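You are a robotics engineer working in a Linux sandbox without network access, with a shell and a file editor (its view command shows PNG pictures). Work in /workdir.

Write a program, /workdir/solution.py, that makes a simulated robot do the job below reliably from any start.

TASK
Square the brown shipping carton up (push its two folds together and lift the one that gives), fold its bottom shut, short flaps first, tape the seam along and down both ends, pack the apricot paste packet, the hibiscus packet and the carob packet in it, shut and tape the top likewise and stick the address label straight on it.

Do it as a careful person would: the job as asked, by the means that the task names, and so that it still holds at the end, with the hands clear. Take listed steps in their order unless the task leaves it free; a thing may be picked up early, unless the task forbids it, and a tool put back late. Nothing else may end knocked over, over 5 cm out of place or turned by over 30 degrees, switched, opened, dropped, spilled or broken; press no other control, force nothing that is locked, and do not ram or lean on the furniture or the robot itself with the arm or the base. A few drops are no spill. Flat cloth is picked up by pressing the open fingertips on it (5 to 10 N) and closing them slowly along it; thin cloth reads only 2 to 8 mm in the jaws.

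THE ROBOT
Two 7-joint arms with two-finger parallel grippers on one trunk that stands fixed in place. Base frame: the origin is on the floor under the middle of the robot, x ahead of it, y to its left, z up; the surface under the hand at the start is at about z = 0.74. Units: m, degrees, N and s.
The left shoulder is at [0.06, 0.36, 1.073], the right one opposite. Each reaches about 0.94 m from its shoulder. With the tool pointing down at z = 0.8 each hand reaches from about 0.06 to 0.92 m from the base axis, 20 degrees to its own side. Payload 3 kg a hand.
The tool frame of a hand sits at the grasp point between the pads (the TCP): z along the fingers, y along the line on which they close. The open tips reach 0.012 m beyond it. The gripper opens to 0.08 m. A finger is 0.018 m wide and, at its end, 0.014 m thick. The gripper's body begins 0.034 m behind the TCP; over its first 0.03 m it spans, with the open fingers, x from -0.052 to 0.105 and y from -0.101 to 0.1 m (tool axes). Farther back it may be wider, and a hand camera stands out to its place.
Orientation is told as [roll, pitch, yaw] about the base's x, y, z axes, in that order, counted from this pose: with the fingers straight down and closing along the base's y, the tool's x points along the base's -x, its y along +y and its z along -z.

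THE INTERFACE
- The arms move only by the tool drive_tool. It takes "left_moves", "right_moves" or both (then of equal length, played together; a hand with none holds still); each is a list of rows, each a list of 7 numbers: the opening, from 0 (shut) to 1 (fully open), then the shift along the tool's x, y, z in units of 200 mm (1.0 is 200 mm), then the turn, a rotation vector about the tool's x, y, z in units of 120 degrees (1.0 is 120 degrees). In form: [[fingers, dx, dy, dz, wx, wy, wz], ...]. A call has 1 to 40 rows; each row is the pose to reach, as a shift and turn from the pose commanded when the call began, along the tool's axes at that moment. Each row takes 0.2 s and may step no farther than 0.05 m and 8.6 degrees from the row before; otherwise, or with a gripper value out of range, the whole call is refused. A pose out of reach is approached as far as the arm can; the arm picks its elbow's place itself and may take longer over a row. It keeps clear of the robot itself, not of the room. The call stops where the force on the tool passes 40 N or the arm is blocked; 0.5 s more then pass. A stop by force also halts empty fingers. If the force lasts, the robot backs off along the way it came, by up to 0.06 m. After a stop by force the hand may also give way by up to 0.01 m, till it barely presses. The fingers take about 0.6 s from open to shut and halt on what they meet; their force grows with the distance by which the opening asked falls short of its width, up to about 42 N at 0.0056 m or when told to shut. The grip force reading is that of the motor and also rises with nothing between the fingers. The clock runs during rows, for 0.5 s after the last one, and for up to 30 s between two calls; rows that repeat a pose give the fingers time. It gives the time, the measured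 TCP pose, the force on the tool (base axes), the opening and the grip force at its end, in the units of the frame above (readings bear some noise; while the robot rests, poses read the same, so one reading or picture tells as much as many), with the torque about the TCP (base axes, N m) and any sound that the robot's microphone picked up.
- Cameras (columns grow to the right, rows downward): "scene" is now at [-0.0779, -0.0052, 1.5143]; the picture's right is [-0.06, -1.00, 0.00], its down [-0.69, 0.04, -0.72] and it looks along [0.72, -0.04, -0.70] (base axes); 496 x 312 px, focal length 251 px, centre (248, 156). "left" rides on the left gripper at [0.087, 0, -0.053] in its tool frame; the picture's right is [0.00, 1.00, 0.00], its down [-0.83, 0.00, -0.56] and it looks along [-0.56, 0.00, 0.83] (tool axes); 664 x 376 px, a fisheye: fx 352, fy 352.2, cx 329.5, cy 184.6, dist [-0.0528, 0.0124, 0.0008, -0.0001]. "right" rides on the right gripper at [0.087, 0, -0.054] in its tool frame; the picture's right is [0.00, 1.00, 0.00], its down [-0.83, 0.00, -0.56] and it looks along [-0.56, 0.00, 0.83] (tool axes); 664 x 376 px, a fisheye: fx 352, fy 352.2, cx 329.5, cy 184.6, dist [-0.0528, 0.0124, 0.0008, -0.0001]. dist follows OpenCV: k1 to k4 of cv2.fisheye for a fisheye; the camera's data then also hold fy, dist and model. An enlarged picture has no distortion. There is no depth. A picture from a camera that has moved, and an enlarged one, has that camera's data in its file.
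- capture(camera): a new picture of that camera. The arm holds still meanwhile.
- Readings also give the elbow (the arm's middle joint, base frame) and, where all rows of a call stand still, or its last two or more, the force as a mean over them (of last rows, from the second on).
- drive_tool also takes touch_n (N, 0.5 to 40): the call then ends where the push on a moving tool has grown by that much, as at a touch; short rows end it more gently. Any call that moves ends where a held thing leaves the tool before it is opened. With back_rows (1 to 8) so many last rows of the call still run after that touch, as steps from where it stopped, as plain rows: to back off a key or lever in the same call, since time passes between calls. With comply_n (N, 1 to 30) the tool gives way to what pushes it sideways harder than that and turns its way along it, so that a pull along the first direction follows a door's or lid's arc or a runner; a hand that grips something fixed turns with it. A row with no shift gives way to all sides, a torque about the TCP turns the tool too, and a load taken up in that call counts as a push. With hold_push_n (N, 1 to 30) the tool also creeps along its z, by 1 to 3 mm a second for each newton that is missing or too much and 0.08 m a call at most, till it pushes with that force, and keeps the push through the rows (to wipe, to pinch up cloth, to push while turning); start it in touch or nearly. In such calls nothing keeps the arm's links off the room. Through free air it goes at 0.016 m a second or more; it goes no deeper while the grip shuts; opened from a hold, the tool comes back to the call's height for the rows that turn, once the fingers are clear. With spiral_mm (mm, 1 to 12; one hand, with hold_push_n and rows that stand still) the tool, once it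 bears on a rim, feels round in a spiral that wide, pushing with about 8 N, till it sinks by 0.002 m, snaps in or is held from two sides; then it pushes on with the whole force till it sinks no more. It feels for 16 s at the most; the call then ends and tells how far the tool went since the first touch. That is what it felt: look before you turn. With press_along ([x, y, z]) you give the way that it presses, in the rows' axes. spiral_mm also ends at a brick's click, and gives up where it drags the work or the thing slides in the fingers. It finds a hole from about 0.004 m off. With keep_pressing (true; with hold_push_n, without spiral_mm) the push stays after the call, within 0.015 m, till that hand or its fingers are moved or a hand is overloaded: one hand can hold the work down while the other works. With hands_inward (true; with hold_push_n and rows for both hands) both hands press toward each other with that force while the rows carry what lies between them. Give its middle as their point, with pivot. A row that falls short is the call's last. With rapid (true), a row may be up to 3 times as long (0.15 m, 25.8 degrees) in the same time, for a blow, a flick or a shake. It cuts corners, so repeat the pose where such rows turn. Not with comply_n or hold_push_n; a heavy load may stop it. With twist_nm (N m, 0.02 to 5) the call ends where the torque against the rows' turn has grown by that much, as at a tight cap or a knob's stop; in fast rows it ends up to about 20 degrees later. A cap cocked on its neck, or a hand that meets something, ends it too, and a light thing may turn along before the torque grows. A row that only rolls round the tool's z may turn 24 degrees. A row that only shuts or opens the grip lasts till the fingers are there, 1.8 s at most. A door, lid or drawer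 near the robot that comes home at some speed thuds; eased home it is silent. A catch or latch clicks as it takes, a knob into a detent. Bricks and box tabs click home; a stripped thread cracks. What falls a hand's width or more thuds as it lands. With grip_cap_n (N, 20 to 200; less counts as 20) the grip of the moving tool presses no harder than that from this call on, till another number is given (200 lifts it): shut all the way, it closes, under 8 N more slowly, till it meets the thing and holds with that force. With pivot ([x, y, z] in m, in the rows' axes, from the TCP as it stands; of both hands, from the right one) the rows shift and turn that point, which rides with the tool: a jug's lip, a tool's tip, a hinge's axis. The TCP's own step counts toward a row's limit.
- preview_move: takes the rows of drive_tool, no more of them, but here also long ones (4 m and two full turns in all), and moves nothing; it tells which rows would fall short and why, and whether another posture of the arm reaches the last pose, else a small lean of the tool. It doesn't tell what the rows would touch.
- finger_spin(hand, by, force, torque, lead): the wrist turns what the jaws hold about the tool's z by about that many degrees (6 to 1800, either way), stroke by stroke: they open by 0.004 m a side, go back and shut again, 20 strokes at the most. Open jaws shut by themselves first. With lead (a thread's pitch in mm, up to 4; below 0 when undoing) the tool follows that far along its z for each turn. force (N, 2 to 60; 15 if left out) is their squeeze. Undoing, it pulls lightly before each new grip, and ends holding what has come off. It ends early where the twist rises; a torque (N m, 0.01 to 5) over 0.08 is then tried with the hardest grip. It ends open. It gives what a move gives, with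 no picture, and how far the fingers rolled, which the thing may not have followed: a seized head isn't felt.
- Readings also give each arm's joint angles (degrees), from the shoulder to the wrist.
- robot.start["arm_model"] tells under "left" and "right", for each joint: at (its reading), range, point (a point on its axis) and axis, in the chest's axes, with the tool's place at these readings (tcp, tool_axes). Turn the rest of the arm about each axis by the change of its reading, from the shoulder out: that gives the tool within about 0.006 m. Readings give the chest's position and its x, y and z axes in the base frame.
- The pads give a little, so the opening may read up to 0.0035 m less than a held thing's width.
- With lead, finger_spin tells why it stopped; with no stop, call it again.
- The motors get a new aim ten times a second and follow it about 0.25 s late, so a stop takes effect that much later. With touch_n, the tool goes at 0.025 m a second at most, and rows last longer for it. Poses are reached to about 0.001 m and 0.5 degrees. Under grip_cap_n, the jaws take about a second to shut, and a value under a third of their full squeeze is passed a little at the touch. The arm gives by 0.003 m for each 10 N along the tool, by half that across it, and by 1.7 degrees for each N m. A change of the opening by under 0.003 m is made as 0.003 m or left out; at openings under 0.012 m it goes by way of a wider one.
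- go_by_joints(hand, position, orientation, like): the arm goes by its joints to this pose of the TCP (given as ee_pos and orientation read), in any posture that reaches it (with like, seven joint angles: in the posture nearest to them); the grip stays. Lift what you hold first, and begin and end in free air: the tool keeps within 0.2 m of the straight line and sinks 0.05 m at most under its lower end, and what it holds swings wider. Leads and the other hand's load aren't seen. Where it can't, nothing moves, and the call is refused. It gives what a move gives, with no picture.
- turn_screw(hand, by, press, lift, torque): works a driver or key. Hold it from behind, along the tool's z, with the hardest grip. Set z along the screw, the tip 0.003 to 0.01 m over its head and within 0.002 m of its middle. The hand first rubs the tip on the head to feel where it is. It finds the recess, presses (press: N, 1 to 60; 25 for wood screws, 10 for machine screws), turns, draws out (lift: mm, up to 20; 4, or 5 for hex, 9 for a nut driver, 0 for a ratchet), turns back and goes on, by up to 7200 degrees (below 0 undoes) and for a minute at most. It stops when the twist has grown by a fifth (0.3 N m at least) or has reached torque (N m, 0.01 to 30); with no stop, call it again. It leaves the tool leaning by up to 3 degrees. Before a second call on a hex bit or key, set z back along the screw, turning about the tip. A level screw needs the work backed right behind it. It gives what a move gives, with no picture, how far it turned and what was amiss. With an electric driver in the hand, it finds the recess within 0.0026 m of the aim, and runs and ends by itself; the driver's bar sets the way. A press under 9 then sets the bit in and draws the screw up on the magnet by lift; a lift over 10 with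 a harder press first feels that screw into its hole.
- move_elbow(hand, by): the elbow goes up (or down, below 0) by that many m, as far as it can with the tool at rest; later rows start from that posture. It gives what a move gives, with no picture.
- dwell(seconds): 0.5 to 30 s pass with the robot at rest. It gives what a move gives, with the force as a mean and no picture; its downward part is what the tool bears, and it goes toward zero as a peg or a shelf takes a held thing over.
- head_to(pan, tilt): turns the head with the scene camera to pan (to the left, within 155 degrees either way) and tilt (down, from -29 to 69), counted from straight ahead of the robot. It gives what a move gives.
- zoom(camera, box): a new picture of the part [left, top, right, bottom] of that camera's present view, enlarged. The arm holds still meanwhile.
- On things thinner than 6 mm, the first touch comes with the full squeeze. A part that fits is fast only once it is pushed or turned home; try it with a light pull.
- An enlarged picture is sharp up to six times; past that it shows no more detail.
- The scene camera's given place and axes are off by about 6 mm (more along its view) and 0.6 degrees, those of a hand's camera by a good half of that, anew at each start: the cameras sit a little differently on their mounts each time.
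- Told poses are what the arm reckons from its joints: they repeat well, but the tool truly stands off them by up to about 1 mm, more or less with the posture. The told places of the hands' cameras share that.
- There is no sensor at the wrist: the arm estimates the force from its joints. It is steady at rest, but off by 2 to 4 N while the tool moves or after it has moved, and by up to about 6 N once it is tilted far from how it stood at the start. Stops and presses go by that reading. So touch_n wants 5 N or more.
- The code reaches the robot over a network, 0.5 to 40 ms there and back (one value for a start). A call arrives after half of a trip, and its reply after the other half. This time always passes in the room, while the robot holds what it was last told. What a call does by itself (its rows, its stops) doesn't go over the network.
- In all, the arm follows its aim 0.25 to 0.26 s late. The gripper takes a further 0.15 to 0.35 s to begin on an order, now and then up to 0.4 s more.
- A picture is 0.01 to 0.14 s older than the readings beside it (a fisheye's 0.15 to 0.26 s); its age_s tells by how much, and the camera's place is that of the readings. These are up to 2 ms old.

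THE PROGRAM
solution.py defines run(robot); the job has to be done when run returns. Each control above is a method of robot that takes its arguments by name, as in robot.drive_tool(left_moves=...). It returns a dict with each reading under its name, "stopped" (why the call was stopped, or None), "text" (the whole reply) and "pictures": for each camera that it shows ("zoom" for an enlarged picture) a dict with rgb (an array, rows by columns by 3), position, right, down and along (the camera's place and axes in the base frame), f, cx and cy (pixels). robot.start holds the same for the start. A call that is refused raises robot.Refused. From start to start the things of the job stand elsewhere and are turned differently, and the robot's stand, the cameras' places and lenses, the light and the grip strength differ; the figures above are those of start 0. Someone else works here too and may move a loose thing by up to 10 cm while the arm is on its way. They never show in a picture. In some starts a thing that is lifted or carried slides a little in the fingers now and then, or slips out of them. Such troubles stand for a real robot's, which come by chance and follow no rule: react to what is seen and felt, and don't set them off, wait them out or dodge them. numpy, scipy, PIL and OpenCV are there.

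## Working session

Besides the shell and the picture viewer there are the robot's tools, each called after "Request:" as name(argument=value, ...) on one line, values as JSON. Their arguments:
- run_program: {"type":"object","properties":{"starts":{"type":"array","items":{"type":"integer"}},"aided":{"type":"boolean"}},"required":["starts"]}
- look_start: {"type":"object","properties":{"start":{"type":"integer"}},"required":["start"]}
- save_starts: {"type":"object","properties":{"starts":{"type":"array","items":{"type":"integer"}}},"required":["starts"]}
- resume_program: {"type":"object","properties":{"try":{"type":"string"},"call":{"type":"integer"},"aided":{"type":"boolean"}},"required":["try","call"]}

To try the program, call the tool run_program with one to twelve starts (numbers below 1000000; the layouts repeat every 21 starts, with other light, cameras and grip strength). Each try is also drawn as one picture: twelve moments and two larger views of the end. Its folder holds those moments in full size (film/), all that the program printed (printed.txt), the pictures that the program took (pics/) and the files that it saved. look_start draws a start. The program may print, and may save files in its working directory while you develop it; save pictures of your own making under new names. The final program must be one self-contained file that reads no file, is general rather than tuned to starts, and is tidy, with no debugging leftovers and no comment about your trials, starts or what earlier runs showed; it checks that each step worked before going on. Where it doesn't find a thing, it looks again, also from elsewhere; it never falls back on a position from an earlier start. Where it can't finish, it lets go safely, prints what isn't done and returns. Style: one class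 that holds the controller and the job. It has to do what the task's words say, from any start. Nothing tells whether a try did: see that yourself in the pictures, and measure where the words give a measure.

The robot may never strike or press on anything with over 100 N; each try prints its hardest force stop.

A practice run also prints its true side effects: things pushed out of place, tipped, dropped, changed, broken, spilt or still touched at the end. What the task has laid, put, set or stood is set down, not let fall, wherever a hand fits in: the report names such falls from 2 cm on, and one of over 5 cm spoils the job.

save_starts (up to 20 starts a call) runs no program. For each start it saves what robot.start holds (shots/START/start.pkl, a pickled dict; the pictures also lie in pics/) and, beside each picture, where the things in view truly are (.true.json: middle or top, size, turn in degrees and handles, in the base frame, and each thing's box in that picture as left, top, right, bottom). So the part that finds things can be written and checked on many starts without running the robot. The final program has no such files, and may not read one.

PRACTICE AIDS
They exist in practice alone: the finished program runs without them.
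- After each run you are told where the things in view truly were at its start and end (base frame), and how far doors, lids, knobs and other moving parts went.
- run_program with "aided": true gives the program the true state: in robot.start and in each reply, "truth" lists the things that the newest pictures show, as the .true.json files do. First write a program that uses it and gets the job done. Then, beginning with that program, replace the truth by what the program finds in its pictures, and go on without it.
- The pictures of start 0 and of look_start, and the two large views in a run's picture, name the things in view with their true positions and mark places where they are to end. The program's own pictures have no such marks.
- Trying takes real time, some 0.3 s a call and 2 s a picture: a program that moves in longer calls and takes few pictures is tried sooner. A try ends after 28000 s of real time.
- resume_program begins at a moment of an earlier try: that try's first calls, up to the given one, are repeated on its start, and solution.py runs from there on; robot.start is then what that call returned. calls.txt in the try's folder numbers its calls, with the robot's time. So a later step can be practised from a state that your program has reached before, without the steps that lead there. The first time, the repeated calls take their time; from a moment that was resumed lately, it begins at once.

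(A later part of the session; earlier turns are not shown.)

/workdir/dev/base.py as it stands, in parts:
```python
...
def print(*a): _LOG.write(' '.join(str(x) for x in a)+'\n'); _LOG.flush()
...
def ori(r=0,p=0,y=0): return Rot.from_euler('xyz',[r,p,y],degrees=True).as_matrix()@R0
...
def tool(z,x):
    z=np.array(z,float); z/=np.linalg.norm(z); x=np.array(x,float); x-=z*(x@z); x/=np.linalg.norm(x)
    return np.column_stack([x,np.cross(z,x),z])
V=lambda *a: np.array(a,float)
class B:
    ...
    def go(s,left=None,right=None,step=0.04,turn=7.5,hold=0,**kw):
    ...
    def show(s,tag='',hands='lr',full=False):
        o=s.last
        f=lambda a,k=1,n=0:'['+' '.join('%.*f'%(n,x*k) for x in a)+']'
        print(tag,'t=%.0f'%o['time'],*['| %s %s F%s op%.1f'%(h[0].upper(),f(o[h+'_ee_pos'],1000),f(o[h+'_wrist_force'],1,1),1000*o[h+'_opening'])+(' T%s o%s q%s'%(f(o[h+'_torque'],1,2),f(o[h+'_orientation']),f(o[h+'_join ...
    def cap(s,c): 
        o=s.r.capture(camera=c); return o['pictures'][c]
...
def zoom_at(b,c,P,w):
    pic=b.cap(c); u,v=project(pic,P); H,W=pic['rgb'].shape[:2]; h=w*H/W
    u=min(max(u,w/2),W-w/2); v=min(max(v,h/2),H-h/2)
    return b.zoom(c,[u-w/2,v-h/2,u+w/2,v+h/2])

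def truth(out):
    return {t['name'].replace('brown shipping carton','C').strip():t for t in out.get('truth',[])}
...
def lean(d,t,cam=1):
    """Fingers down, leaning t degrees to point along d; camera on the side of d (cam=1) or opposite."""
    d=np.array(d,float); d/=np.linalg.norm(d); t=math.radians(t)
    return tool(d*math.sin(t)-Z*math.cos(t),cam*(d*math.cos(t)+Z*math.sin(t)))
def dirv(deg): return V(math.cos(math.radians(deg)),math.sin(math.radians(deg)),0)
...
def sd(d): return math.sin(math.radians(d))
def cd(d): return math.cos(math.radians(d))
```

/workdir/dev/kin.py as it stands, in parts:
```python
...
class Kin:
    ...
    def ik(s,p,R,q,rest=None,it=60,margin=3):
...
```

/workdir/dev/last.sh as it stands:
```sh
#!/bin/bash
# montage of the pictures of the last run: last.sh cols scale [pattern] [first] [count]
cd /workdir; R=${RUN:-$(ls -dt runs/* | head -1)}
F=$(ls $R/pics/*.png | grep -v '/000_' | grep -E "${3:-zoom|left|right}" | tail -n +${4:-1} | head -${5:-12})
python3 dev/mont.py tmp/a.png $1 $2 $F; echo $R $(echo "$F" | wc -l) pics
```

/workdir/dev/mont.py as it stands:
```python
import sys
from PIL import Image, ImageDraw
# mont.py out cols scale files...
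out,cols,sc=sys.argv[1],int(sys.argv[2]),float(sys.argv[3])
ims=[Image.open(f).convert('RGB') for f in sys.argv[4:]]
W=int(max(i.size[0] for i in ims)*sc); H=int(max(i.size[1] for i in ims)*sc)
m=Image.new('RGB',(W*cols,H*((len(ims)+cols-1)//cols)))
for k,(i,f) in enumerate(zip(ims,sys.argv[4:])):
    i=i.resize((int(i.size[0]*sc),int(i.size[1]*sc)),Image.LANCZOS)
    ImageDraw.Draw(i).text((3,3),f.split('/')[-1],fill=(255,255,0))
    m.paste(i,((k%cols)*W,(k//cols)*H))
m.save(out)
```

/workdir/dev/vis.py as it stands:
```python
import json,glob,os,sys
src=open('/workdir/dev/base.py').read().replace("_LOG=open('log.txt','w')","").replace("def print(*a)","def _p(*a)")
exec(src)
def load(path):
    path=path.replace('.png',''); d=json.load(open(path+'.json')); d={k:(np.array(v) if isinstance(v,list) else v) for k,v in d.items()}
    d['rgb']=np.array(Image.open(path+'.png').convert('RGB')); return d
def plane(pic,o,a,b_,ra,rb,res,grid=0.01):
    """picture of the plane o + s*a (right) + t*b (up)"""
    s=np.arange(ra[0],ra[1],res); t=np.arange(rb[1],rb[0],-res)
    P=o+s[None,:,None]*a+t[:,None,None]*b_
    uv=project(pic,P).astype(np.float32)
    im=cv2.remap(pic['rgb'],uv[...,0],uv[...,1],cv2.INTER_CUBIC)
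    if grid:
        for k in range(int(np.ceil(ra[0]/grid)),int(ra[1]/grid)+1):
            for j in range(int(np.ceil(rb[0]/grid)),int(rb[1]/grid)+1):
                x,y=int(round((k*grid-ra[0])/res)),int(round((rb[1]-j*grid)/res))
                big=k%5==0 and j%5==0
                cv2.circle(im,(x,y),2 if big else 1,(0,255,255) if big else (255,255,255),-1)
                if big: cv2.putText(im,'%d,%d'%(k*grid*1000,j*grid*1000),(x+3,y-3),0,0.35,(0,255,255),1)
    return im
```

View /workdir/tmp/a.png

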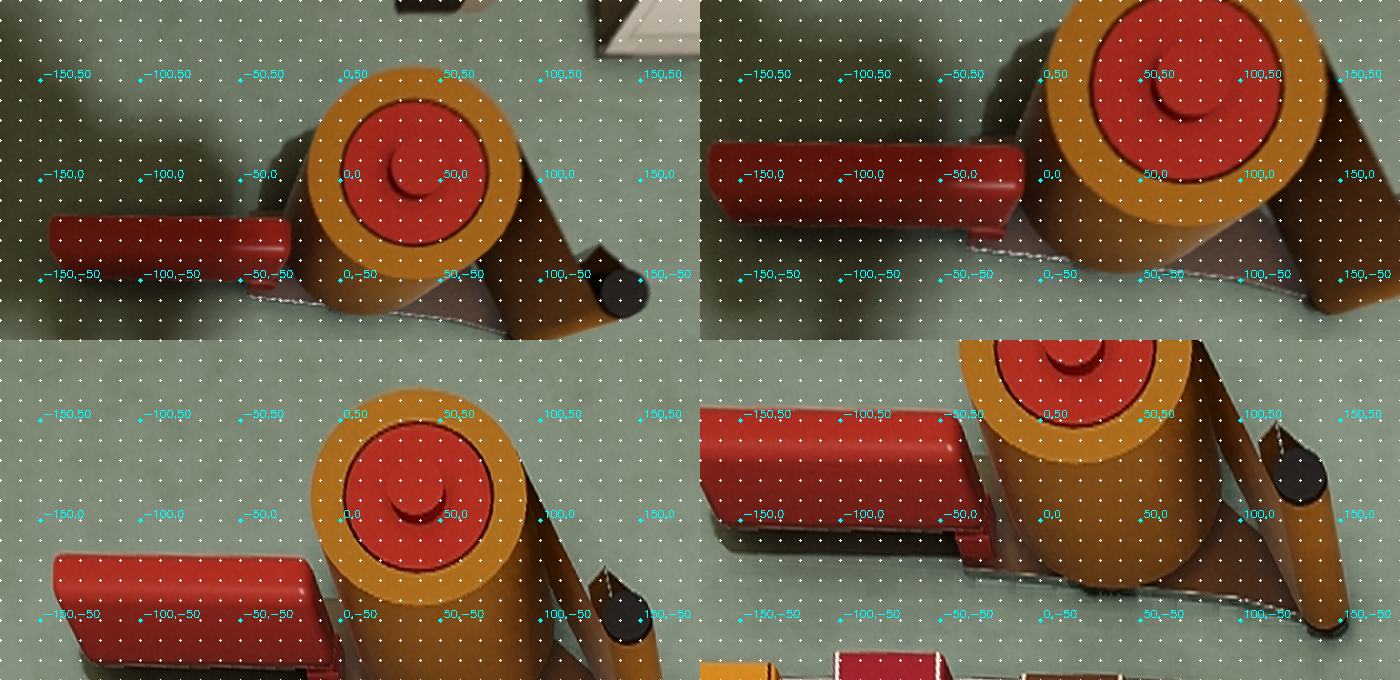

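```bash
cd /workdir; cat > dev/t4.py <<'EOF'
exec(open('/workdir/dev/vis.py').read()); exec(open('dev/kin.py').read())
import pickle
d=pickle.load(open('shots/0/start.pkl','rb'))
K={h:Kin(d,h) for h in ('left','right')}
ROLLER=V(0.141,-0.053,0); GRIP=V(-0.05,-0.016,0.007)
def gunpose(P,t,lean,cam):
    a=-Z*cd(lean)-t*sd(lean); b=-t*cd(lean)+Z*sd(lean); G=np.column_stack([a,b,np.cross(a,b)])
    return P+G@(GRIP-ROLLER), tool(-G[:,2],cam*a)
for cam in (1,-1):
    a=dirv(-91); b=np.cross(Z,a)
    for lam in (8,12):
        print('pick',cam,lam,*[np.round(x,3) for x in K['left'].ik(V(0.897,0.298,0.769)+a*GRIP[0]+b*GRIP[1]+Z*GRIP[2],tool(-Z*cd(lam)+b*sd(lam),cam*a),K['left'].at)])
    for yaw in (20,40,60,90):
        t=dirv(yaw); c=V(0.68,-0.1,0.74); q=K['left'].at
        for P,l in ((c-0.121*t+0.05*Z,0),(c+0.19*Z,10),(c+0.121*t+0.05*Z,58)):
            q,e=K['left'].ik(*gunpose(P,t,l,cam),q); print('   ',yaw,np.round(q),round(e,3))
EOF
python3 dev/t4.py
```

```text
pick 1 8 [  9.973  77.953 -22.309  40.303  25.355  56.841  82.673] 0.0
pick 1 12 [ 14.125  74.05  -25.908  50.798  31.669  48.433  78.57 ] 0.0
    20 [  33.   24.    9.  121.  145.   58. -163.] 0.0
    20 [  14.   24.   19.  101.  120.   46. -129.] 0.0
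    20 [ 30.  91. -60.  30. 161.  65. -49.] 0.04
    40 [  -5.   50.   56.  109.  161.   45. -206.] 0.036
    40 [  17.   22.   20.  101.  153.   33. -154.] 0.0
    40 [ -9.  66.  39.  67. 107.  34. -95.] 0.0
    60 [100.  94. -77.  96.  28. -30.  65.] 0.0
    60 [ 97.  62. -78. 111.   5. -30.  65.] 0.082
    60 [ 46.  96. -71.  59.  21. -30. 116.] 0.195
    90 [  27.   69.   48.   67. -146.   77.  116.] 0.0
    90 [ -14.   60.   80.  105. -154.   84.  116.] 0.0
    90 [ -67.   96.   86.  129. -161.   55.  116.] 0.219
pick -1 8 [ -1.637  75.968   5.71   41.247  -6.484  54.989 -88.278] 0.0
pick -1 12 [ -3.254  71.028   7.517  52.029  -9.252  45.393 -86.714] 0.0
    20 [ -0.  32.  44. 119. 140.  48.   5.] 0.0
    20 [-18.  39.  62.  98. 108.  28.  41.] 0.0
    20 [ 13.  80.   9.  30. 101.  53. 116.] 0.077
    40 [-25.  96.  85. 106. 161.  35. -81.] 0.081
    40 [ -3.  27.  43. 100. 154.  29.  15.] 0.0
    40 [-14.  71.  49.  67. 100.  29.  83.] 0.0
    60 [ -9.  96.  82.  99. 161.  60. -78.] 0.044
    60 [-28.  96.  93. 104. 161.  45. -73.] 0.092
    60 [-34.  66.  59.  95. 146.  34.  31.] 0.0
    90 [ 80.  96. -81.  40. 161. -30. 109.] 0.122
    90 [ 87.  77. -75.  64. 148. -27. 116.] 0.0
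    90 [ 85.  46. -71. 122. 161.  31. 116.] 0.2
```

```bash
cd /workdir; cat > dev/e4.py <<'EOF'
def gun(robot,b):
    o=robot.capture(camera='left'); T=truth(o).get('red tape gun') or truth(robot.capture(camera='right')).get('red tape gun') or truth(robot.capture(camera='scene')).get('red tape gun'); print('   gun',T); return T
def run(robot):
    b=B(robot)
    b.go(left=(V(0.8,0.3,0.92),ori(0,-10,0)),right=(V(0.74,0.0,0.84),lean(dirv(60),35,-1))); T=gun(robot,b)
    for ga,tilt in ((-0.055,0),(-0.094,0),(-0.135,0)):
        g=V(*T['centre']); g[2]=0.769; a=dirv(T['yaw']); bb=np.cross(Z,a)
        R=tool(-Z*cd(10)+bb*sd(10),-a); P=g+ga*a-0.016*bb+0.006*Z
        b.go(left=(P-0.07*R[:,2],R,1)); b.go(left=(P,),step=0.015); b.show('at',"l",True)
        b.go(left=(P,R,0),hold=5); b.show('shut',"l",True); print(b.last['left_grip_force']); b.cap('left')
        b.go(left=(P+0.04*Z-0.01*bb,),step=0.01); b.show('up','l',True); o=robot.dwell(seconds=1); b.last=o; b.show('dwell','l',True)
        zoom_at(b,'right',P+0.08*a+0.02*Z,300); gun(robot,b)
        o=robot.dwell(seconds=5); gun(robot,b)
        b.go(left=(P,),step=0.01); b.show('down','l',True); b.go(left=(P,R,1),hold=4); b.go(left=(P-0.09*R[:,2]+0.03*Z,)); T=gun(robot,b)
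EOF
cat dev/base.py dev/e4.py > solution.py
```

```text
(no output)
```

Request:
run_program(starts=[0], aided=true)

```text
start 0: the program ran to its end; ended at 64 s after 47 calls; force stops 0; side effects: none; picture: runs/010_start0/film.png
truly, at the start (base frame, m): brown shipping carton middle [0.688, 0.038, 0.742], turned -85.0 degrees; apricot paste packet middle [0.73, 0.441, 0.759], turned -1.0 degrees; brown shipping carton inside top [0.643, 0.034, 0.813], turned -85.0 degrees; hibiscus packet middle [0.729, 0.356, 0.764], turned -1.0 degrees; carob packet middle [0.727, 0.271, 0.762], turned -1.0 degrees; address label middle [0.637, -0.451, 0.815], turned -73.0 degrees; brown shipping carton back wall middle [0.7, -0.102, 0.751], turned to 178.0 degrees (shut 90.0, open 0.0); brown shipping carton back bottom flap middle [0.614, -0.109, 0.751], turned to 0.0 degrees (shut 90.0, open 0.0); brown shipping carton back top flap middle [0.786, -0.094, 0.751], turned to 0.0 degrees (shut 90.0, open 0.0); packet tray middle [0.729, 0.356, 0.746], turned -91.0 degrees; brown shipping carton front bottom flap middle [0.602, 0.03, 0.742], turned to 0.0 degrees (shut 90.0, open 0.0); brown shipping carton left wall middle [0.685, 0.073, 0.748], turned to 2.0 degrees (shut 90.0, open 0.0); brown shipping carton front top flap middle [0.774, 0.045, 0.742], turned to 0.0 degrees (shut 90.0, open 0.0); brown shipping carton left bottom flap middle [0.603, 0.066, 0.748], turned to 0.0 degrees (shut 90.0, open 0.0); label feeder middle [0.662, -0.443, 0.777], turned -73.0 degrees; brown shipping carton left top flap middle [0.767, 0.08, 0.748], turned to 0.0 degrees (shut 90.0, open 0.0)
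truly, at the end (base frame, m): brown shipping carton middle [0.688, 0.038, 0.742], turned -85.0 degrees; apricot paste packet middle [0.73, 0.441, 0.759], turned -1.0 degrees; brown shipping carton inside top [0.643, 0.034, 0.813], turned -85.0 degrees; hibiscus packet middle [0.729, 0.356, 0.764], turned -1.0 degrees; carob packet middle [0.727, 0.271, 0.762], turned -1.0 degrees; address label middle [0.637, -0.451, 0.815], turned -73.0 degrees; brown shipping carton front top flap middle [0.774, 0.045, 0.742], turned to 0.0 degrees (shut 90.0, open 0.0); brown shipping carton left top flap middle [0.767, 0.08, 0.748], turned to 0.0 degrees (shut 90.0, open 0.0); brown shipping carton left wall middle [0.685, 0.073, 0.748], turned to 2.0 degrees (shut 90.0, open 0.0); brown shipping carton back top flap middle [0.786, -0.094, 0.751], turned to 0.0 degrees (shut 90.0, open 0.0); brown shipping carton back wall middle [0.7, -0.102, 0.751], turned to 178.0 degrees (shut 90.0, open 0.0); brown shipping carton front bottom flap middle [0.602, 0.03, 0.742], turned to 0.0 degrees (shut 90.0, open 0.0); brown shipping carton left bottom flap middle [0.603, 0.066, 0.748], turned to 0.0 degrees (shut 90.0, open 0.0); brown shipping carton back bottom flap middle [0.614, -0.109, 0.751], turned to 0.0 degrees (shut 90.0, open 0.0); red tape gun middle [0.898, 0.297, 0.769], turned -89.0 degrees; packet tray middle [0.729, 0.356, 0.746], turned -91.0 degrees
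truly, parts that move: brown shipping carton back wall turns from 90 (shut) to 0 (open) degrees: 178 at the start, 178 to 178 on the way, 178 at the end; brown shipping carton back bottom flap turns from 90 (shut) to 0 (open) degrees: 0 at the start, 0 to 0 on the way, 0 at the end; brown shipping carton back top flap turns from 90 (shut) to 0 (open) degrees: 0 at the start, 0 to 0 on the way, 0 at the end; brown shipping carton front bottom flap turns from 90 (shut) to 0 (open) degrees: 0 at the start, 0 to 0 on the way, 0 at the end; brown shipping carton left wall turns from 90 (shut) to 0 (open) degrees: 2 at the start, 2 to 2 on the way, 2 at the end; brown shipping carton front top flap turns from 90 (shut) to 0 (open) degrees: 0 at the start, 0 to 0 on the way, 0 at the end; brown shipping carton left bottom flap turns from 90 (shut) to 0 (open) degrees: 0 at the start, 0 to 0 on the way, 0 at the end; brown shipping carton left top flap turns from 90 (shut) to 0 (open) degrees: 0 at the start, 0 to 0 on the way, 0 at the end
```

```bash
cd /workdir; dev/last.sh 3 0.8 zoom;  R=$(ls -dt runs/* | head -1); cat $R/log.txt | sed "s/'name': 'red tape gun', //; s/ q\[.*//" 
```

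```text
runs/010_start0 3 pics
   gun {'centre': [0.897, 0.298, 0.769], 'size': [0.307, 0.125, 0.058], 'yaw': -91.0, 'tilt': 0, 'foot_top_z': [0.74, 0.798], 'handles': [[0.883, 0.392, 0.769]]}
at t=7 | L [882 353 775] F[-0.2 -1.7 0.5] op80.0 T[0.01 0.13 -0.10] o[10 0 -91]
shut t=10 | L [881 353 776] F[0.3 -1.3 2.5] op21.9 T[0.18 0.21 -0.15] o[10 0 -91]
42.0
up t=12 | L [872 354 814] F[0.9 -0.1 -4.5] op21.9 T[0.36 -0.02 -0.11] o[10 0 -91]
dwell t=13 | L [872 353 815] F[1.3 -0.2 -5.0] op21.9 T[0.27 0.01 -0.15] o[10 0 -91]
   gun {'centre': [0.889, 0.298, 0.814], 'size': [0.307, 0.125, 0.058], 'yaw': -91.0, 'tilt': 10, 'foot_top_z': [0.771, 0.857], 'handles': [[0.874, 0.391, 0.809]]}
   gun {'centre': [0.889, 0.298, 0.814], 'size': [0.307, 0.125, 0.058], 'yaw': -91.0, 'tilt': 10, 'foot_top_z': [0.771, 0.857], 'handles': [[0.874, 0.391, 0.809]]}
down t=20 | L [882 353 776] F[-0.3 0.3 -2.5] op21.9 T[0.25 -0.08 0.06] o[10 0 -91]
   gun {'centre': [0.896, 0.299, 0.769], 'size': [0.307, 0.125, 0.058], 'yaw': -91.0, 'tilt': 0, 'foot_top_z': [0.74, 0.798], 'handles': [[0.881, 0.392, 0.769]]}
at t=26 | L [881 393 776] F[0.6 -0.5 0.9] op79.6 T[0.08 0.03 0.05] o[10 0 -91]
shut t=29 | L [881 394 776] F[0.5 -0.2 2.4] op21.9 T[0.20 0.13 -0.10] o[10 0 -91]
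42.2
up t=31 | L [871 393 814] F[1.4 -0.3 -5.8] op21.9 T[0.48 0.29 -0.21] o[10 0 -91]
dwell t=33 | L [871 393 815] F[1.5 -0.5 -5.7] op21.9 T[0.52 0.31 -0.21] o[10 0 -91]
   gun {'centre': [0.889, 0.299, 0.807], 'size': [0.307, 0.125, 0.058], 'yaw': -91.0, 'tilt': 10, 'foot_top_z': [0.762, 0.853], 'handles': [[0.873, 0.392, 0.808]]}
   gun {'centre': [0.889, 0.299, 0.807], 'size': [0.307, 0.125, 0.058], 'yaw': -91.0, 'tilt': 10, 'foot_top_z': [0.761, 0.853], 'handles': [[0.873, 0.392, 0.808]]}
down t=40 | L [881 392 776] F[1.8 0.9 2.0] op21.9 T[-0.64 0.68 -0.20] o[10 -1 -91]
   gun {'centre': [0.897, 0.298, 0.769], 'size': [0.307, 0.125, 0.058], 'yaw': -90.0, 'tilt': 0, 'foot_top_z': [0.74, 0.798], 'handles': [[0.88, 0.391, 0.769]]}
at t=47 | L [882 432 775] F[-0.1 2.1 0.0] op79.6 T[-0.09 0.00 -0.19] o[10 0 -90]
shut t=50 | L [880 432 776] F[0.4 0.7 2.3] op21.9 T[0.03 0.26 -0.09] o[10 0 -90]
42.3
up t=51 | L [870 432 815] F[-0.1 1.6 -4.3] op21.9 T[0.37 0.00 -0.23] o[10 0 -90]
dwell t=53 | L [871 433 815] F[-0.1 1.2 -3.4] op21.9 T[0.38 0.11 -0.19] o[10 0 -90]
   gun {'centre': [0.893, 0.3, 0.795], 'size': [0.307, 0.125, 0.058], 'yaw': -89.0, 'tilt': 12, 'foot_top_z': [0.737, 0.853], 'handles': [[0.874, 0.392, 0.803]]}
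   gun {'centre': [0.893, 0.3, 0.795], 'size': [0.307, 0.125, 0.058], 'yaw': -89.0, 'tilt': 12, 'foot_top_z': [0.737, 0.853], 'handles': [[0.874, 0.392, 0.803]]}
down t=60 | L [880 432 776] F[0.8 0.8 1.0] op21.9 T[-0.48 0.36 -0.12] o[10 -1 -90]
   gun {'centre': [0.898, 0.297, 0.769], 'size': [0.307, 0.125, 0.058], 'yaw': -89.0, 'tilt': 0, 'foot_top_z': [0.74, 0.798], 'handles': [[0.879, 0.39, 0.769]]}
```

View /workdir/tmp/a.png

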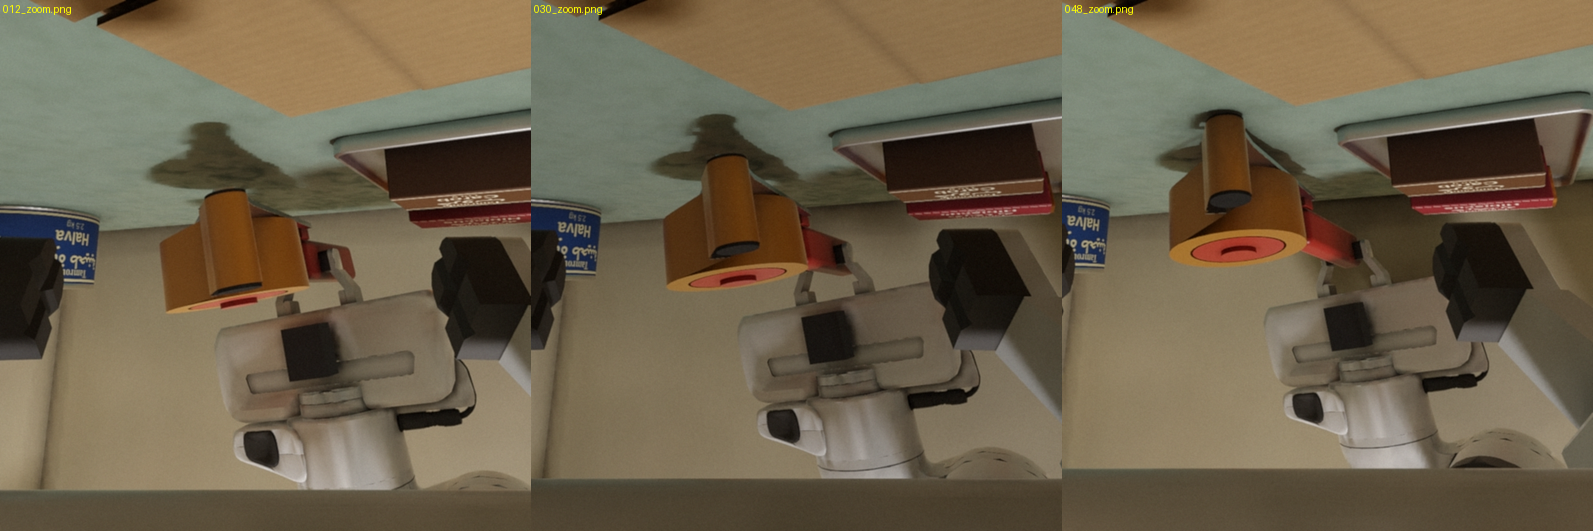

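```bash
cd /workdir; ls; ls dev runs; cat dev/base.py; cat dev/kin.py
```

```text
dev
pics
runs
shots
solution.py
start0
tmp
dev:
base.py
e1.py
e2.py
e3.py
e4.py
kin.py
last.sh
mont.py
t1.py
t2.py
t3.py
t4.py
vis.py

runs:
002_start0
004_start0
005_start0
006_start0
007_start0
008_start0
009_start0
010_start0
import numpy as np, cv2, math, time
from scipy.spatial.transform import Rotation as Rot, Slerp
from PIL import Image
_LOG=open('log.txt','w')
def print(*a): _LOG.write(' '.join(str(x) for x in a)+'\n'); _LOG.flush()
R0 = np.diag([-1.0, 1.0, -1.0])
def ori(r=0,p=0,y=0): return Rot.from_euler('xyz',[r,p,y],degrees=True).as_matrix()@R0
def rot(axis,deg):
    a=np.array(axis,float); return Rot.from_rotvec(a/np.linalg.norm(a)*np.radians(deg)).as_matrix()
def tool(z,x):
    z=np.array(z,float); z/=np.linalg.norm(z); x=np.array(x,float); x-=z*(x@z); x/=np.linalg.norm(x)
    return np.column_stack([x,np.cross(z,x),z])
V=lambda *a: np.array(a,float)
class B:
    def __init__(s,robot):
        s.r=robot; s.last=robot.start; s.cmd={}; s.op={}
        for h in ('left','right'):
            s.cmd[h]=s.pose(h); s.op[h]=min(1,s.last[h+'_opening']/0.08)
    def pose(s,h): return np.array(s.last[h+'_ee_pos'],float), ori(*s.last[h+'_orientation'])
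    def F(s,h): return np.array(s.last[h+'_wrist_force'])
    def rows(s,h,path):
        p0,Ra=s.cmd[h]
        return [[float(o),*map(float,Ra.T@(p-p0)/0.2),*map(float,Rot.from_matrix(Ra.T@R).as_rotvec()/np.radians(120))] for p,R,o in path]
    def play(s,paths,**kw):
        n=len(next(iter(paths.values())))
        for i in range(0,n,40):
            part={h:p[i:i+40] for h,p in paths.items()}
            out=s.r.drive_tool(**{h+'_moves':s.rows(h,p) for h,p in part.items()},**kw)
            s.last=out
            note=[l for l in out['text'].split('\n') if l.split(':')[0] not in out or l.startswith('stopped')]
            short=any('short' in l or 'reach' in l for l in note)
            if note: print('NOTE',[n[:110] for n in note])
            for h,p in part.items():
                s.op[h]=p[-1][2]
                s.cmd[h]=s.pose(h) if out['stopped'] or kw.get('hold_push_n') or kw.get('comply_n') or short else p[-1][:2]
            if out['stopped'] or short: break
        return out
    def go(s,left=None,right=None,step=0.04,turn=7.5,hold=0,**kw):
        T={h:t for h,t in (('left',left),('right',right)) if t is not None}
        n=1; G={}
        for h,t in T.items():
            t=list(t)+[None]*(3-len(t)); p0,Ra=s.cmd[h]
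            p=p0 if t[0] is None else np.array(t[0],float); R=Ra if t[1] is None else t[1]; o=s.op[h] if t[2] is None else t[2]
            w=Rot.from_matrix(Ra.T@R).as_rotvec(); G[h]=(p0,Ra,p,w,o)
            n=max(n,math.ceil(np.linalg.norm(p-p0)/step),math.ceil(np.degrees(np.linalg.norm(w))/turn))
        paths={h:[(p0+(p-p0)*min(1,k/n),Ra@Rot.from_rotvec(w*min(1,k/n)).as_matrix(),o) for k in range(1,n+1+hold)] for h,(p0,Ra,p,w,o) in G.items()}
        return s.play(paths,**kw)
    def show(s,tag='',hands='lr',full=False):
        o=s.last
        f=lambda a,k=1,n=0:'['+' '.join('%.*f'%(n,x*k) for x in a)+']'
        print(tag,'t=%.0f'%o['time'],*['| %s %s F%s op%.1f'%(h[0].upper(),f(o[h+'_ee_pos'],1000),f(o[h+'_wrist_force'],1,1),1000*o[h+'_opening'])+(' T%s o%s q%s'%(f(o[h+'_torque'],1,2),f(o[h+'_orientation']),f(o[h+'_joint angles'])) if full else '') for h in ('left','right') if h[0] in hands])
    def cap(s,c): 
        o=s.r.capture(camera=c); return o['pictures'][c]
    def zoom(s,c,box): 
        o=s.r.zoom(camera=c,box=[int(b) for b in box]); return o['pictures']['zoom']
def project(pic,P):
    d=np.asarray(P,float)-pic['position']; x,y,z=d@pic['right'],d@pic['down'],d@pic['along']
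    if pic.get('model')=='fisheye':
        r=np.hypot(x,y)+1e-12; t=np.arctan2(r,z); k=pic['dist']; td=t*(1+k[0]*t**2+k[1]*t**4+k[2]*t**6+k[3]*t**8)
        return np.stack([pic['cx']+pic['f']*td*x/r,pic['cy']+pic['fy']*td*y/r],-1)
    return np.stack([pic['cx']+pic['f']*x/z,pic['cy']+pic['f']*y/z],-1)
def zoom_at(b,c,P,w):
    pic=b.cap(c); u,v=project(pic,P); H,W=pic['rgb'].shape[:2]; h=w*H/W
    u=min(max(u,w/2),W-w/2); v=min(max(v,h/2),H-h/2)
    return b.zoom(c,[u-w/2,v-h/2,u+w/2,v+h/2])

def truth(out):
    return {t['name'].replace('brown shipping carton','C').strip():t for t in out.get('truth',[])}
def tshow(out,names=('C',)):
    T=truth(out); s=''
    for n,t in sorted(T.items()):
        if 'now' in t and (abs(t['now'])>1.5): s+=' %s=%.0f'%(''.join(w[0] for w in n.split()[1:]),t['now'])
    for n in names:
        if n in T: s+=' | %s %s y%s t%s'%(n,T[n]['centre'],T[n]['yaw'],T[n]['tilt'])
    print('   T',s)

Z=V(0,0,1)
def lean(d,t,cam=1):
    """Fingers down, leaning t degrees to point along d; camera on the side of d (cam=1) or opposite."""
    d=np.array(d,float); d/=np.linalg.norm(d); t=math.radians(t)
    return tool(d*math.sin(t)-Z*math.cos(t),cam*(d*math.cos(t)+Z*math.sin(t)))
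def dirv(deg): return V(math.cos(math.radians(deg)),math.sin(math.radians(deg)),0)
def at(P,R,pt): return np.array(P,float)-R@np.array(pt,float)
def sd(d): return math.sin(math.radians(d))
def cd(d): return math.cos(math.radians(d))
def _rod(a,t):
    K=np.array([[0,-a[2],a[1]],[a[2],0,-a[0]],[-a[1],a[0],0]]); return np.eye(3)+math.sin(t)*K+(1-math.cos(t))*K@K
class Kin:
    def __init__(s,start,h):
        m=start['arm_model'][h]; c=np.array(start['chest position'])
        s.at=np.array(m['at']); s.lo,s.hi=np.array(m['range']).T
        s.pt=np.array(m['point'])+c; s.ax=np.array(m['axis']); s.ax/=np.linalg.norm(s.ax,axis=1)[:,None]
        s.tcp=np.array(m['tcp'])+c; s.R=Rot.from_matrix(np.array(m['tool_axes']).T).as_matrix()
    def chain(s,q):
        R=np.eye(3); t=np.zeros(3); P=[];A=[]
        for i in range(7):
            p=R@s.pt[i]+t; a=R@s.ax[i]; P.append(p);A.append(a)
            M=_rod(a,math.radians(q[i]-s.at[i])); R=M@R; t=M@(t-p)+p
        return R@s.tcp+t,R@s.R,np.array(P),np.array(A)
    def ik(s,p,R,q,rest=None,it=60,margin=3):
        q=np.array(q,float); lo=s.lo+margin; hi=s.hi-margin; lo=lo.copy(); lo[3]=max(lo[3],30)
        for k in range(it):
            x,M,P,A=s.chain(q)
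            e=np.r_[p-x,0.3*Rot.from_matrix(R@M.T).as_rotvec()]
            J=np.vstack([np.cross(A,x-P).T,0.3*A.T])
            g=np.zeros(7)
            if k<it-8:
                u=(2*q-s.lo-s.hi)/(s.hi-s.lo); g=-0.25*u**5
                if rest is not None: g=g+0.2*np.radians(rest-q)
            free=np.ones(7)
            for _ in range(3):
                Jf=J*free; Ji=Jf.T@np.linalg.inv(Jf@Jf.T+2e-5*np.eye(6))
                d=Ji@e+(g*free-Ji@(Jf@g)); d=np.degrees(d); d*=min(1,15/max(abs(d).max(),1e-9))
                hit=((q<=lo)&(d<0))|((q>=hi)&(d>0))
                if not hit.any(): break
                free[hit]=0
            q=np.clip(q+d,lo,hi)
        x,M,_,_=s.chain(q)
        return q,np.linalg.norm(p-x)+0.3*np.linalg.norm(Rot.from_matrix(R@M.T).as_rotvec())
```

```bash
cd /workdir; cat dev/e3.py; cat dev/e4.py; cat dev/last.sh; cat dev/vis.py; cat dev/mont.py; ls runs/010*; ls shots/0 shots/0/*
```

```text
def frame(out):
    T=truth(out); c=V(*T['C']['centre']); c[2]=0.74; u=dirv(T['C']['yaw']); return c,u,np.cross(Z,u)
def ang(out):
    T=truth(out); return '%s/%s/%.0f'%(T.get('C left wall',{}).get('now'),T['C']['tilt'],-out['right_wrist_force'][1])
def run(robot):
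    b=B(robot); c,u,v=frame(robot.start); robot.capture(camera='scene')
    tA,zA,tC,zC=0,0.001,8,0.006
    A=c-0.105*u; C=c+0.245*u
    RL=lean(u,tA); RR=lean(-u,tC); e=(0.009,0,0.012)
    b.go(left=(at(A-0.012*u+0.05*Z,RL,e),RL,0.7),right=(at(C+0.012*u+0.05*Z,RR,e),RR,0.7))
    b.go(left=(at(A-0.008*u+zA*Z,RL,e),),right=(at(C+0.008*u+zC*Z,RR,e),),step=0.01)
    d=0.017
    b.go(left=(at(A+d*u+zA*Z,RL,e),),right=(at(C-d*u+zC*Z,RR,e),),step=0.003); print(ang(b.last))
    def pose(th,d,lift=0):
        tl=min(30,max(0,th-10)); RL=lean(u,tl); RR=lean(-u,min(40,8+max(0,th-10)*0.8))
        return dict(left=(at(A+d*u+(zA+0.018*sd(tl))*Z,RL,e),RL),right=(at(c+0.105*u+0.14*(cd(th)*u+sd(th)*Z)+0.001*Z-d*u,RR,e),RR))
    for th,d in ((4,.017),(7,.016),(11,.012),(15,.008),(20,.005),(30,.003),(40,.002),(48,.002),(40,.002),(30,0.002),(20,0.002),(30,.002),(40,.002),(50,0.002)):
        b.go(**pose(th,d),step=0.006); b.show('th%d %s'%(th,ang(b.last))); tshow(b.last)
    zoom_at(b,'scene',c+0.07*u+0.05*Z,160)
    b.go(left=(b.cmd['left'][0]-0.03*u+0.02*Z,)); b.go(left=(b.cmd['left'][0]-0.05*u+0.1*Z,)); tshow(b.last)
    for th in (60,70,80,90,100,110,100,90,80,70):
        b.go(right=pose(th,0.002)['right'],step=0.006); b.show('th%d %s'%(th,ang(b.last)),'r'); tshow(b.last)
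        if th==110: zoom_at(b,'scene',c+0.07*u+0.05*Z,160)
def gun(robot,b):
    o=robot.capture(camera='left'); T=truth(o).get('red tape gun') or truth(robot.capture(camera='right')).get('red tape gun') or truth(robot.capture(camera='scene')).get('red tape gun'); print('   gun',T); return T
def run(robot):
    b=B(robot)
    b.go(left=(V(0.8,0.3,0.92),ori(0,-10,0)),right=(V(0.74,0.0,0.84),lean(dirv(60),35,-1))); T=gun(robot,b)
    for ga,tilt in ((-0.055,0),(-0.094,0),(-0.135,0)):
        g=V(*T['centre']); g[2]=0.769; a=dirv(T['yaw']); bb=np.cross(Z,a)
        R=tool(-Z*cd(10)+bb*sd(10),-a); P=g+ga*a-0.016*bb+0.006*Z
        b.go(left=(P-0.07*R[:,2],R,1)); b.go(left=(P,),step=0.015); b.show('at',"l",True)
        b.go(left=(P,R,0),hold=5); b.show('shut',"l",True); print(b.last['left_grip_force']); b.cap('left')
        b.go(left=(P+0.04*Z-0.01*bb,),step=0.01); b.show('up','l',True); o=robot.dwell(seconds=1); b.last=o; b.show('dwell','l',True)
        zoom_at(b,'right',P+0.08*a+0.02*Z,300); gun(robot,b)
        o=robot.dwell(seconds=5); gun(robot,b)
        b.go(left=(P,),step=0.01); b.show('down','l',True); b.go(left=(P,R,1),hold=4); b.go(left=(P-0.09*R[:,2]+0.03*Z,)); T=gun(robot,b)
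#!/bin/bash
# montage of the pictures of the last run: last.sh cols scale [pattern] [first] [count]
cd /workdir; R=${RUN:-$(ls -dt runs/* | head -1)}
F=$(ls $R/pics/*.png | grep -v '/000_' | grep -E "${3:-zoom|left|right}" | tail -n +${4:-1} | head -${5:-12})
python3 dev/mont.py tmp/a.png $1 $2 $F; echo $R $(echo "$F" | wc -l) pics
import json,glob,os,sys
src=open('/workdir/dev/base.py').read().replace("_LOG=open('log.txt','w')","").replace("def print(*a)","def _p(*a)")
exec(src)
def load(path):
    path=path.replace('.png',''); d=json.load(open(path+'.json')); d={k:(np.array(v) if isinstance(v,list) else v) for k,v in d.items()}
    d['rgb']=np.array(Image.open(path+'.png').convert('RGB')); return d
def plane(pic,o,a,b_,ra,rb,res,grid=0.01):
    """picture of the plane o + s*a (right) + t*b (up)"""
    s=np.arange(ra[0],ra[1],res); t=np.arange(rb[1],rb[0],-res)
    P=o+s[None,:,None]*a+t[:,None,None]*b_
    uv=project(pic,P).astype(np.float32)
    im=cv2.remap(pic['rgb'],uv[...,0],uv[...,1],cv2.INTER_CUBIC)
    if grid:
        for k in range(int(np.ceil(ra[0]/grid)),int(ra[1]/grid)+1):
            for j in range(int(np.ceil(rb[0]/grid)),int(rb[1]/grid)+1):
                x,y=int(round((k*grid-ra[0])/res)),int(round((rb[1]-j*grid)/res))
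                big=k%5==0 and j%5==0
                cv2.circle(im,(x,y),2 if big else 1,(0,255,255) if big else (255,255,255),-1)
                if big: cv2.putText(im,'%d,%d'%(k*grid*1000,j*grid*1000),(x+3,y-3),0,0.35,(0,255,255),1)
    return im
import sys
from PIL import Image, ImageDraw
# mont.py out cols scale files...
out,cols,sc=sys.argv[1],int(sys.argv[2]),float(sys.argv[3])
ims=[Image.open(f).convert('RGB') for f in sys.argv[4:]]
W=int(max(i.size[0] for i in ims)*sc); H=int(max(i.size[1] for i in ims)*sc)
m=Image.new('RGB',(W*cols,H*((len(ims)+cols-1)//cols)))
for k,(i,f) in enumerate(zip(ims,sys.argv[4:])):
    i=i.resize((int(i.size[0]*sc),int(i.size[1]*sc)),Image.LANCZOS)
    ImageDraw.Draw(i).text((3,3),f.split('/')[-1],fill=(255,255,0))
    m.paste(i,((k%cols)*W,(k//cols)*H))
m.save(out)
calls.txt
film
film.png
log.txt
pics
printed.txt
solution.py
shots/0/start.pkl

shots/0:
pics
start.pkl

shots/0/pics:
000_left.json
000_left.png
000_left.true.json
000_right.json
000_right.png
000_right.true.json
000_scene.json
000_scene.png
000_scene.true.json
```

View /workdir/start0/pics/000_scene.png

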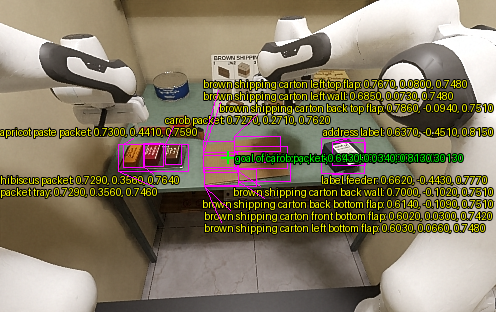

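```bash
cd /workdir; python3 - <<'E'
import json
for t in json.load(open('shots/0/pics/000_scene.true.json')): print(t)
E
cat runs/010*/printed.txt | head -30; cat dev/t4.py
```

```text
time_s
things
exec(open('/workdir/dev/vis.py').read()); exec(open('dev/kin.py').read())
import pickle
d=pickle.load(open('shots/0/start.pkl','rb'))
K={h:Kin(d,h) for h in ('left','right')}
ROLLER=V(0.141,-0.053,0); GRIP=V(-0.05,-0.016,0.007)
def gunpose(P,t,lean,cam):
    a=-Z*cd(lean)-t*sd(lean); b=-t*cd(lean)+Z*sd(lean); G=np.column_stack([a,b,np.cross(a,b)])
    return P+G@(GRIP-ROLLER), tool(-G[:,2],cam*a)
for cam in (1,-1):
    a=dirv(-91); b=np.cross(Z,a)
    for lam in (8,12):
        print('pick',cam,lam,*[np.round(x,3) for x in K['left'].ik(V(0.897,0.298,0.769)+a*GRIP[0]+b*GRIP[1]+Z*GRIP[2],tool(-Z*cd(lam)+b*sd(lam),cam*a),K['left'].at)])
    for yaw in (20,40,60,90):
        t=dirv(yaw); c=V(0.68,-0.1,0.74); q=K['left'].at
        for P,l in ((c-0.121*t+0.05*Z,0),(c+0.19*Z,10),(c+0.121*t+0.05*Z,58)):
            q,e=K['left'].ik(*gunpose(P,t,l,cam),q); print('   ',yaw,np.round(q),round(e,3))
```

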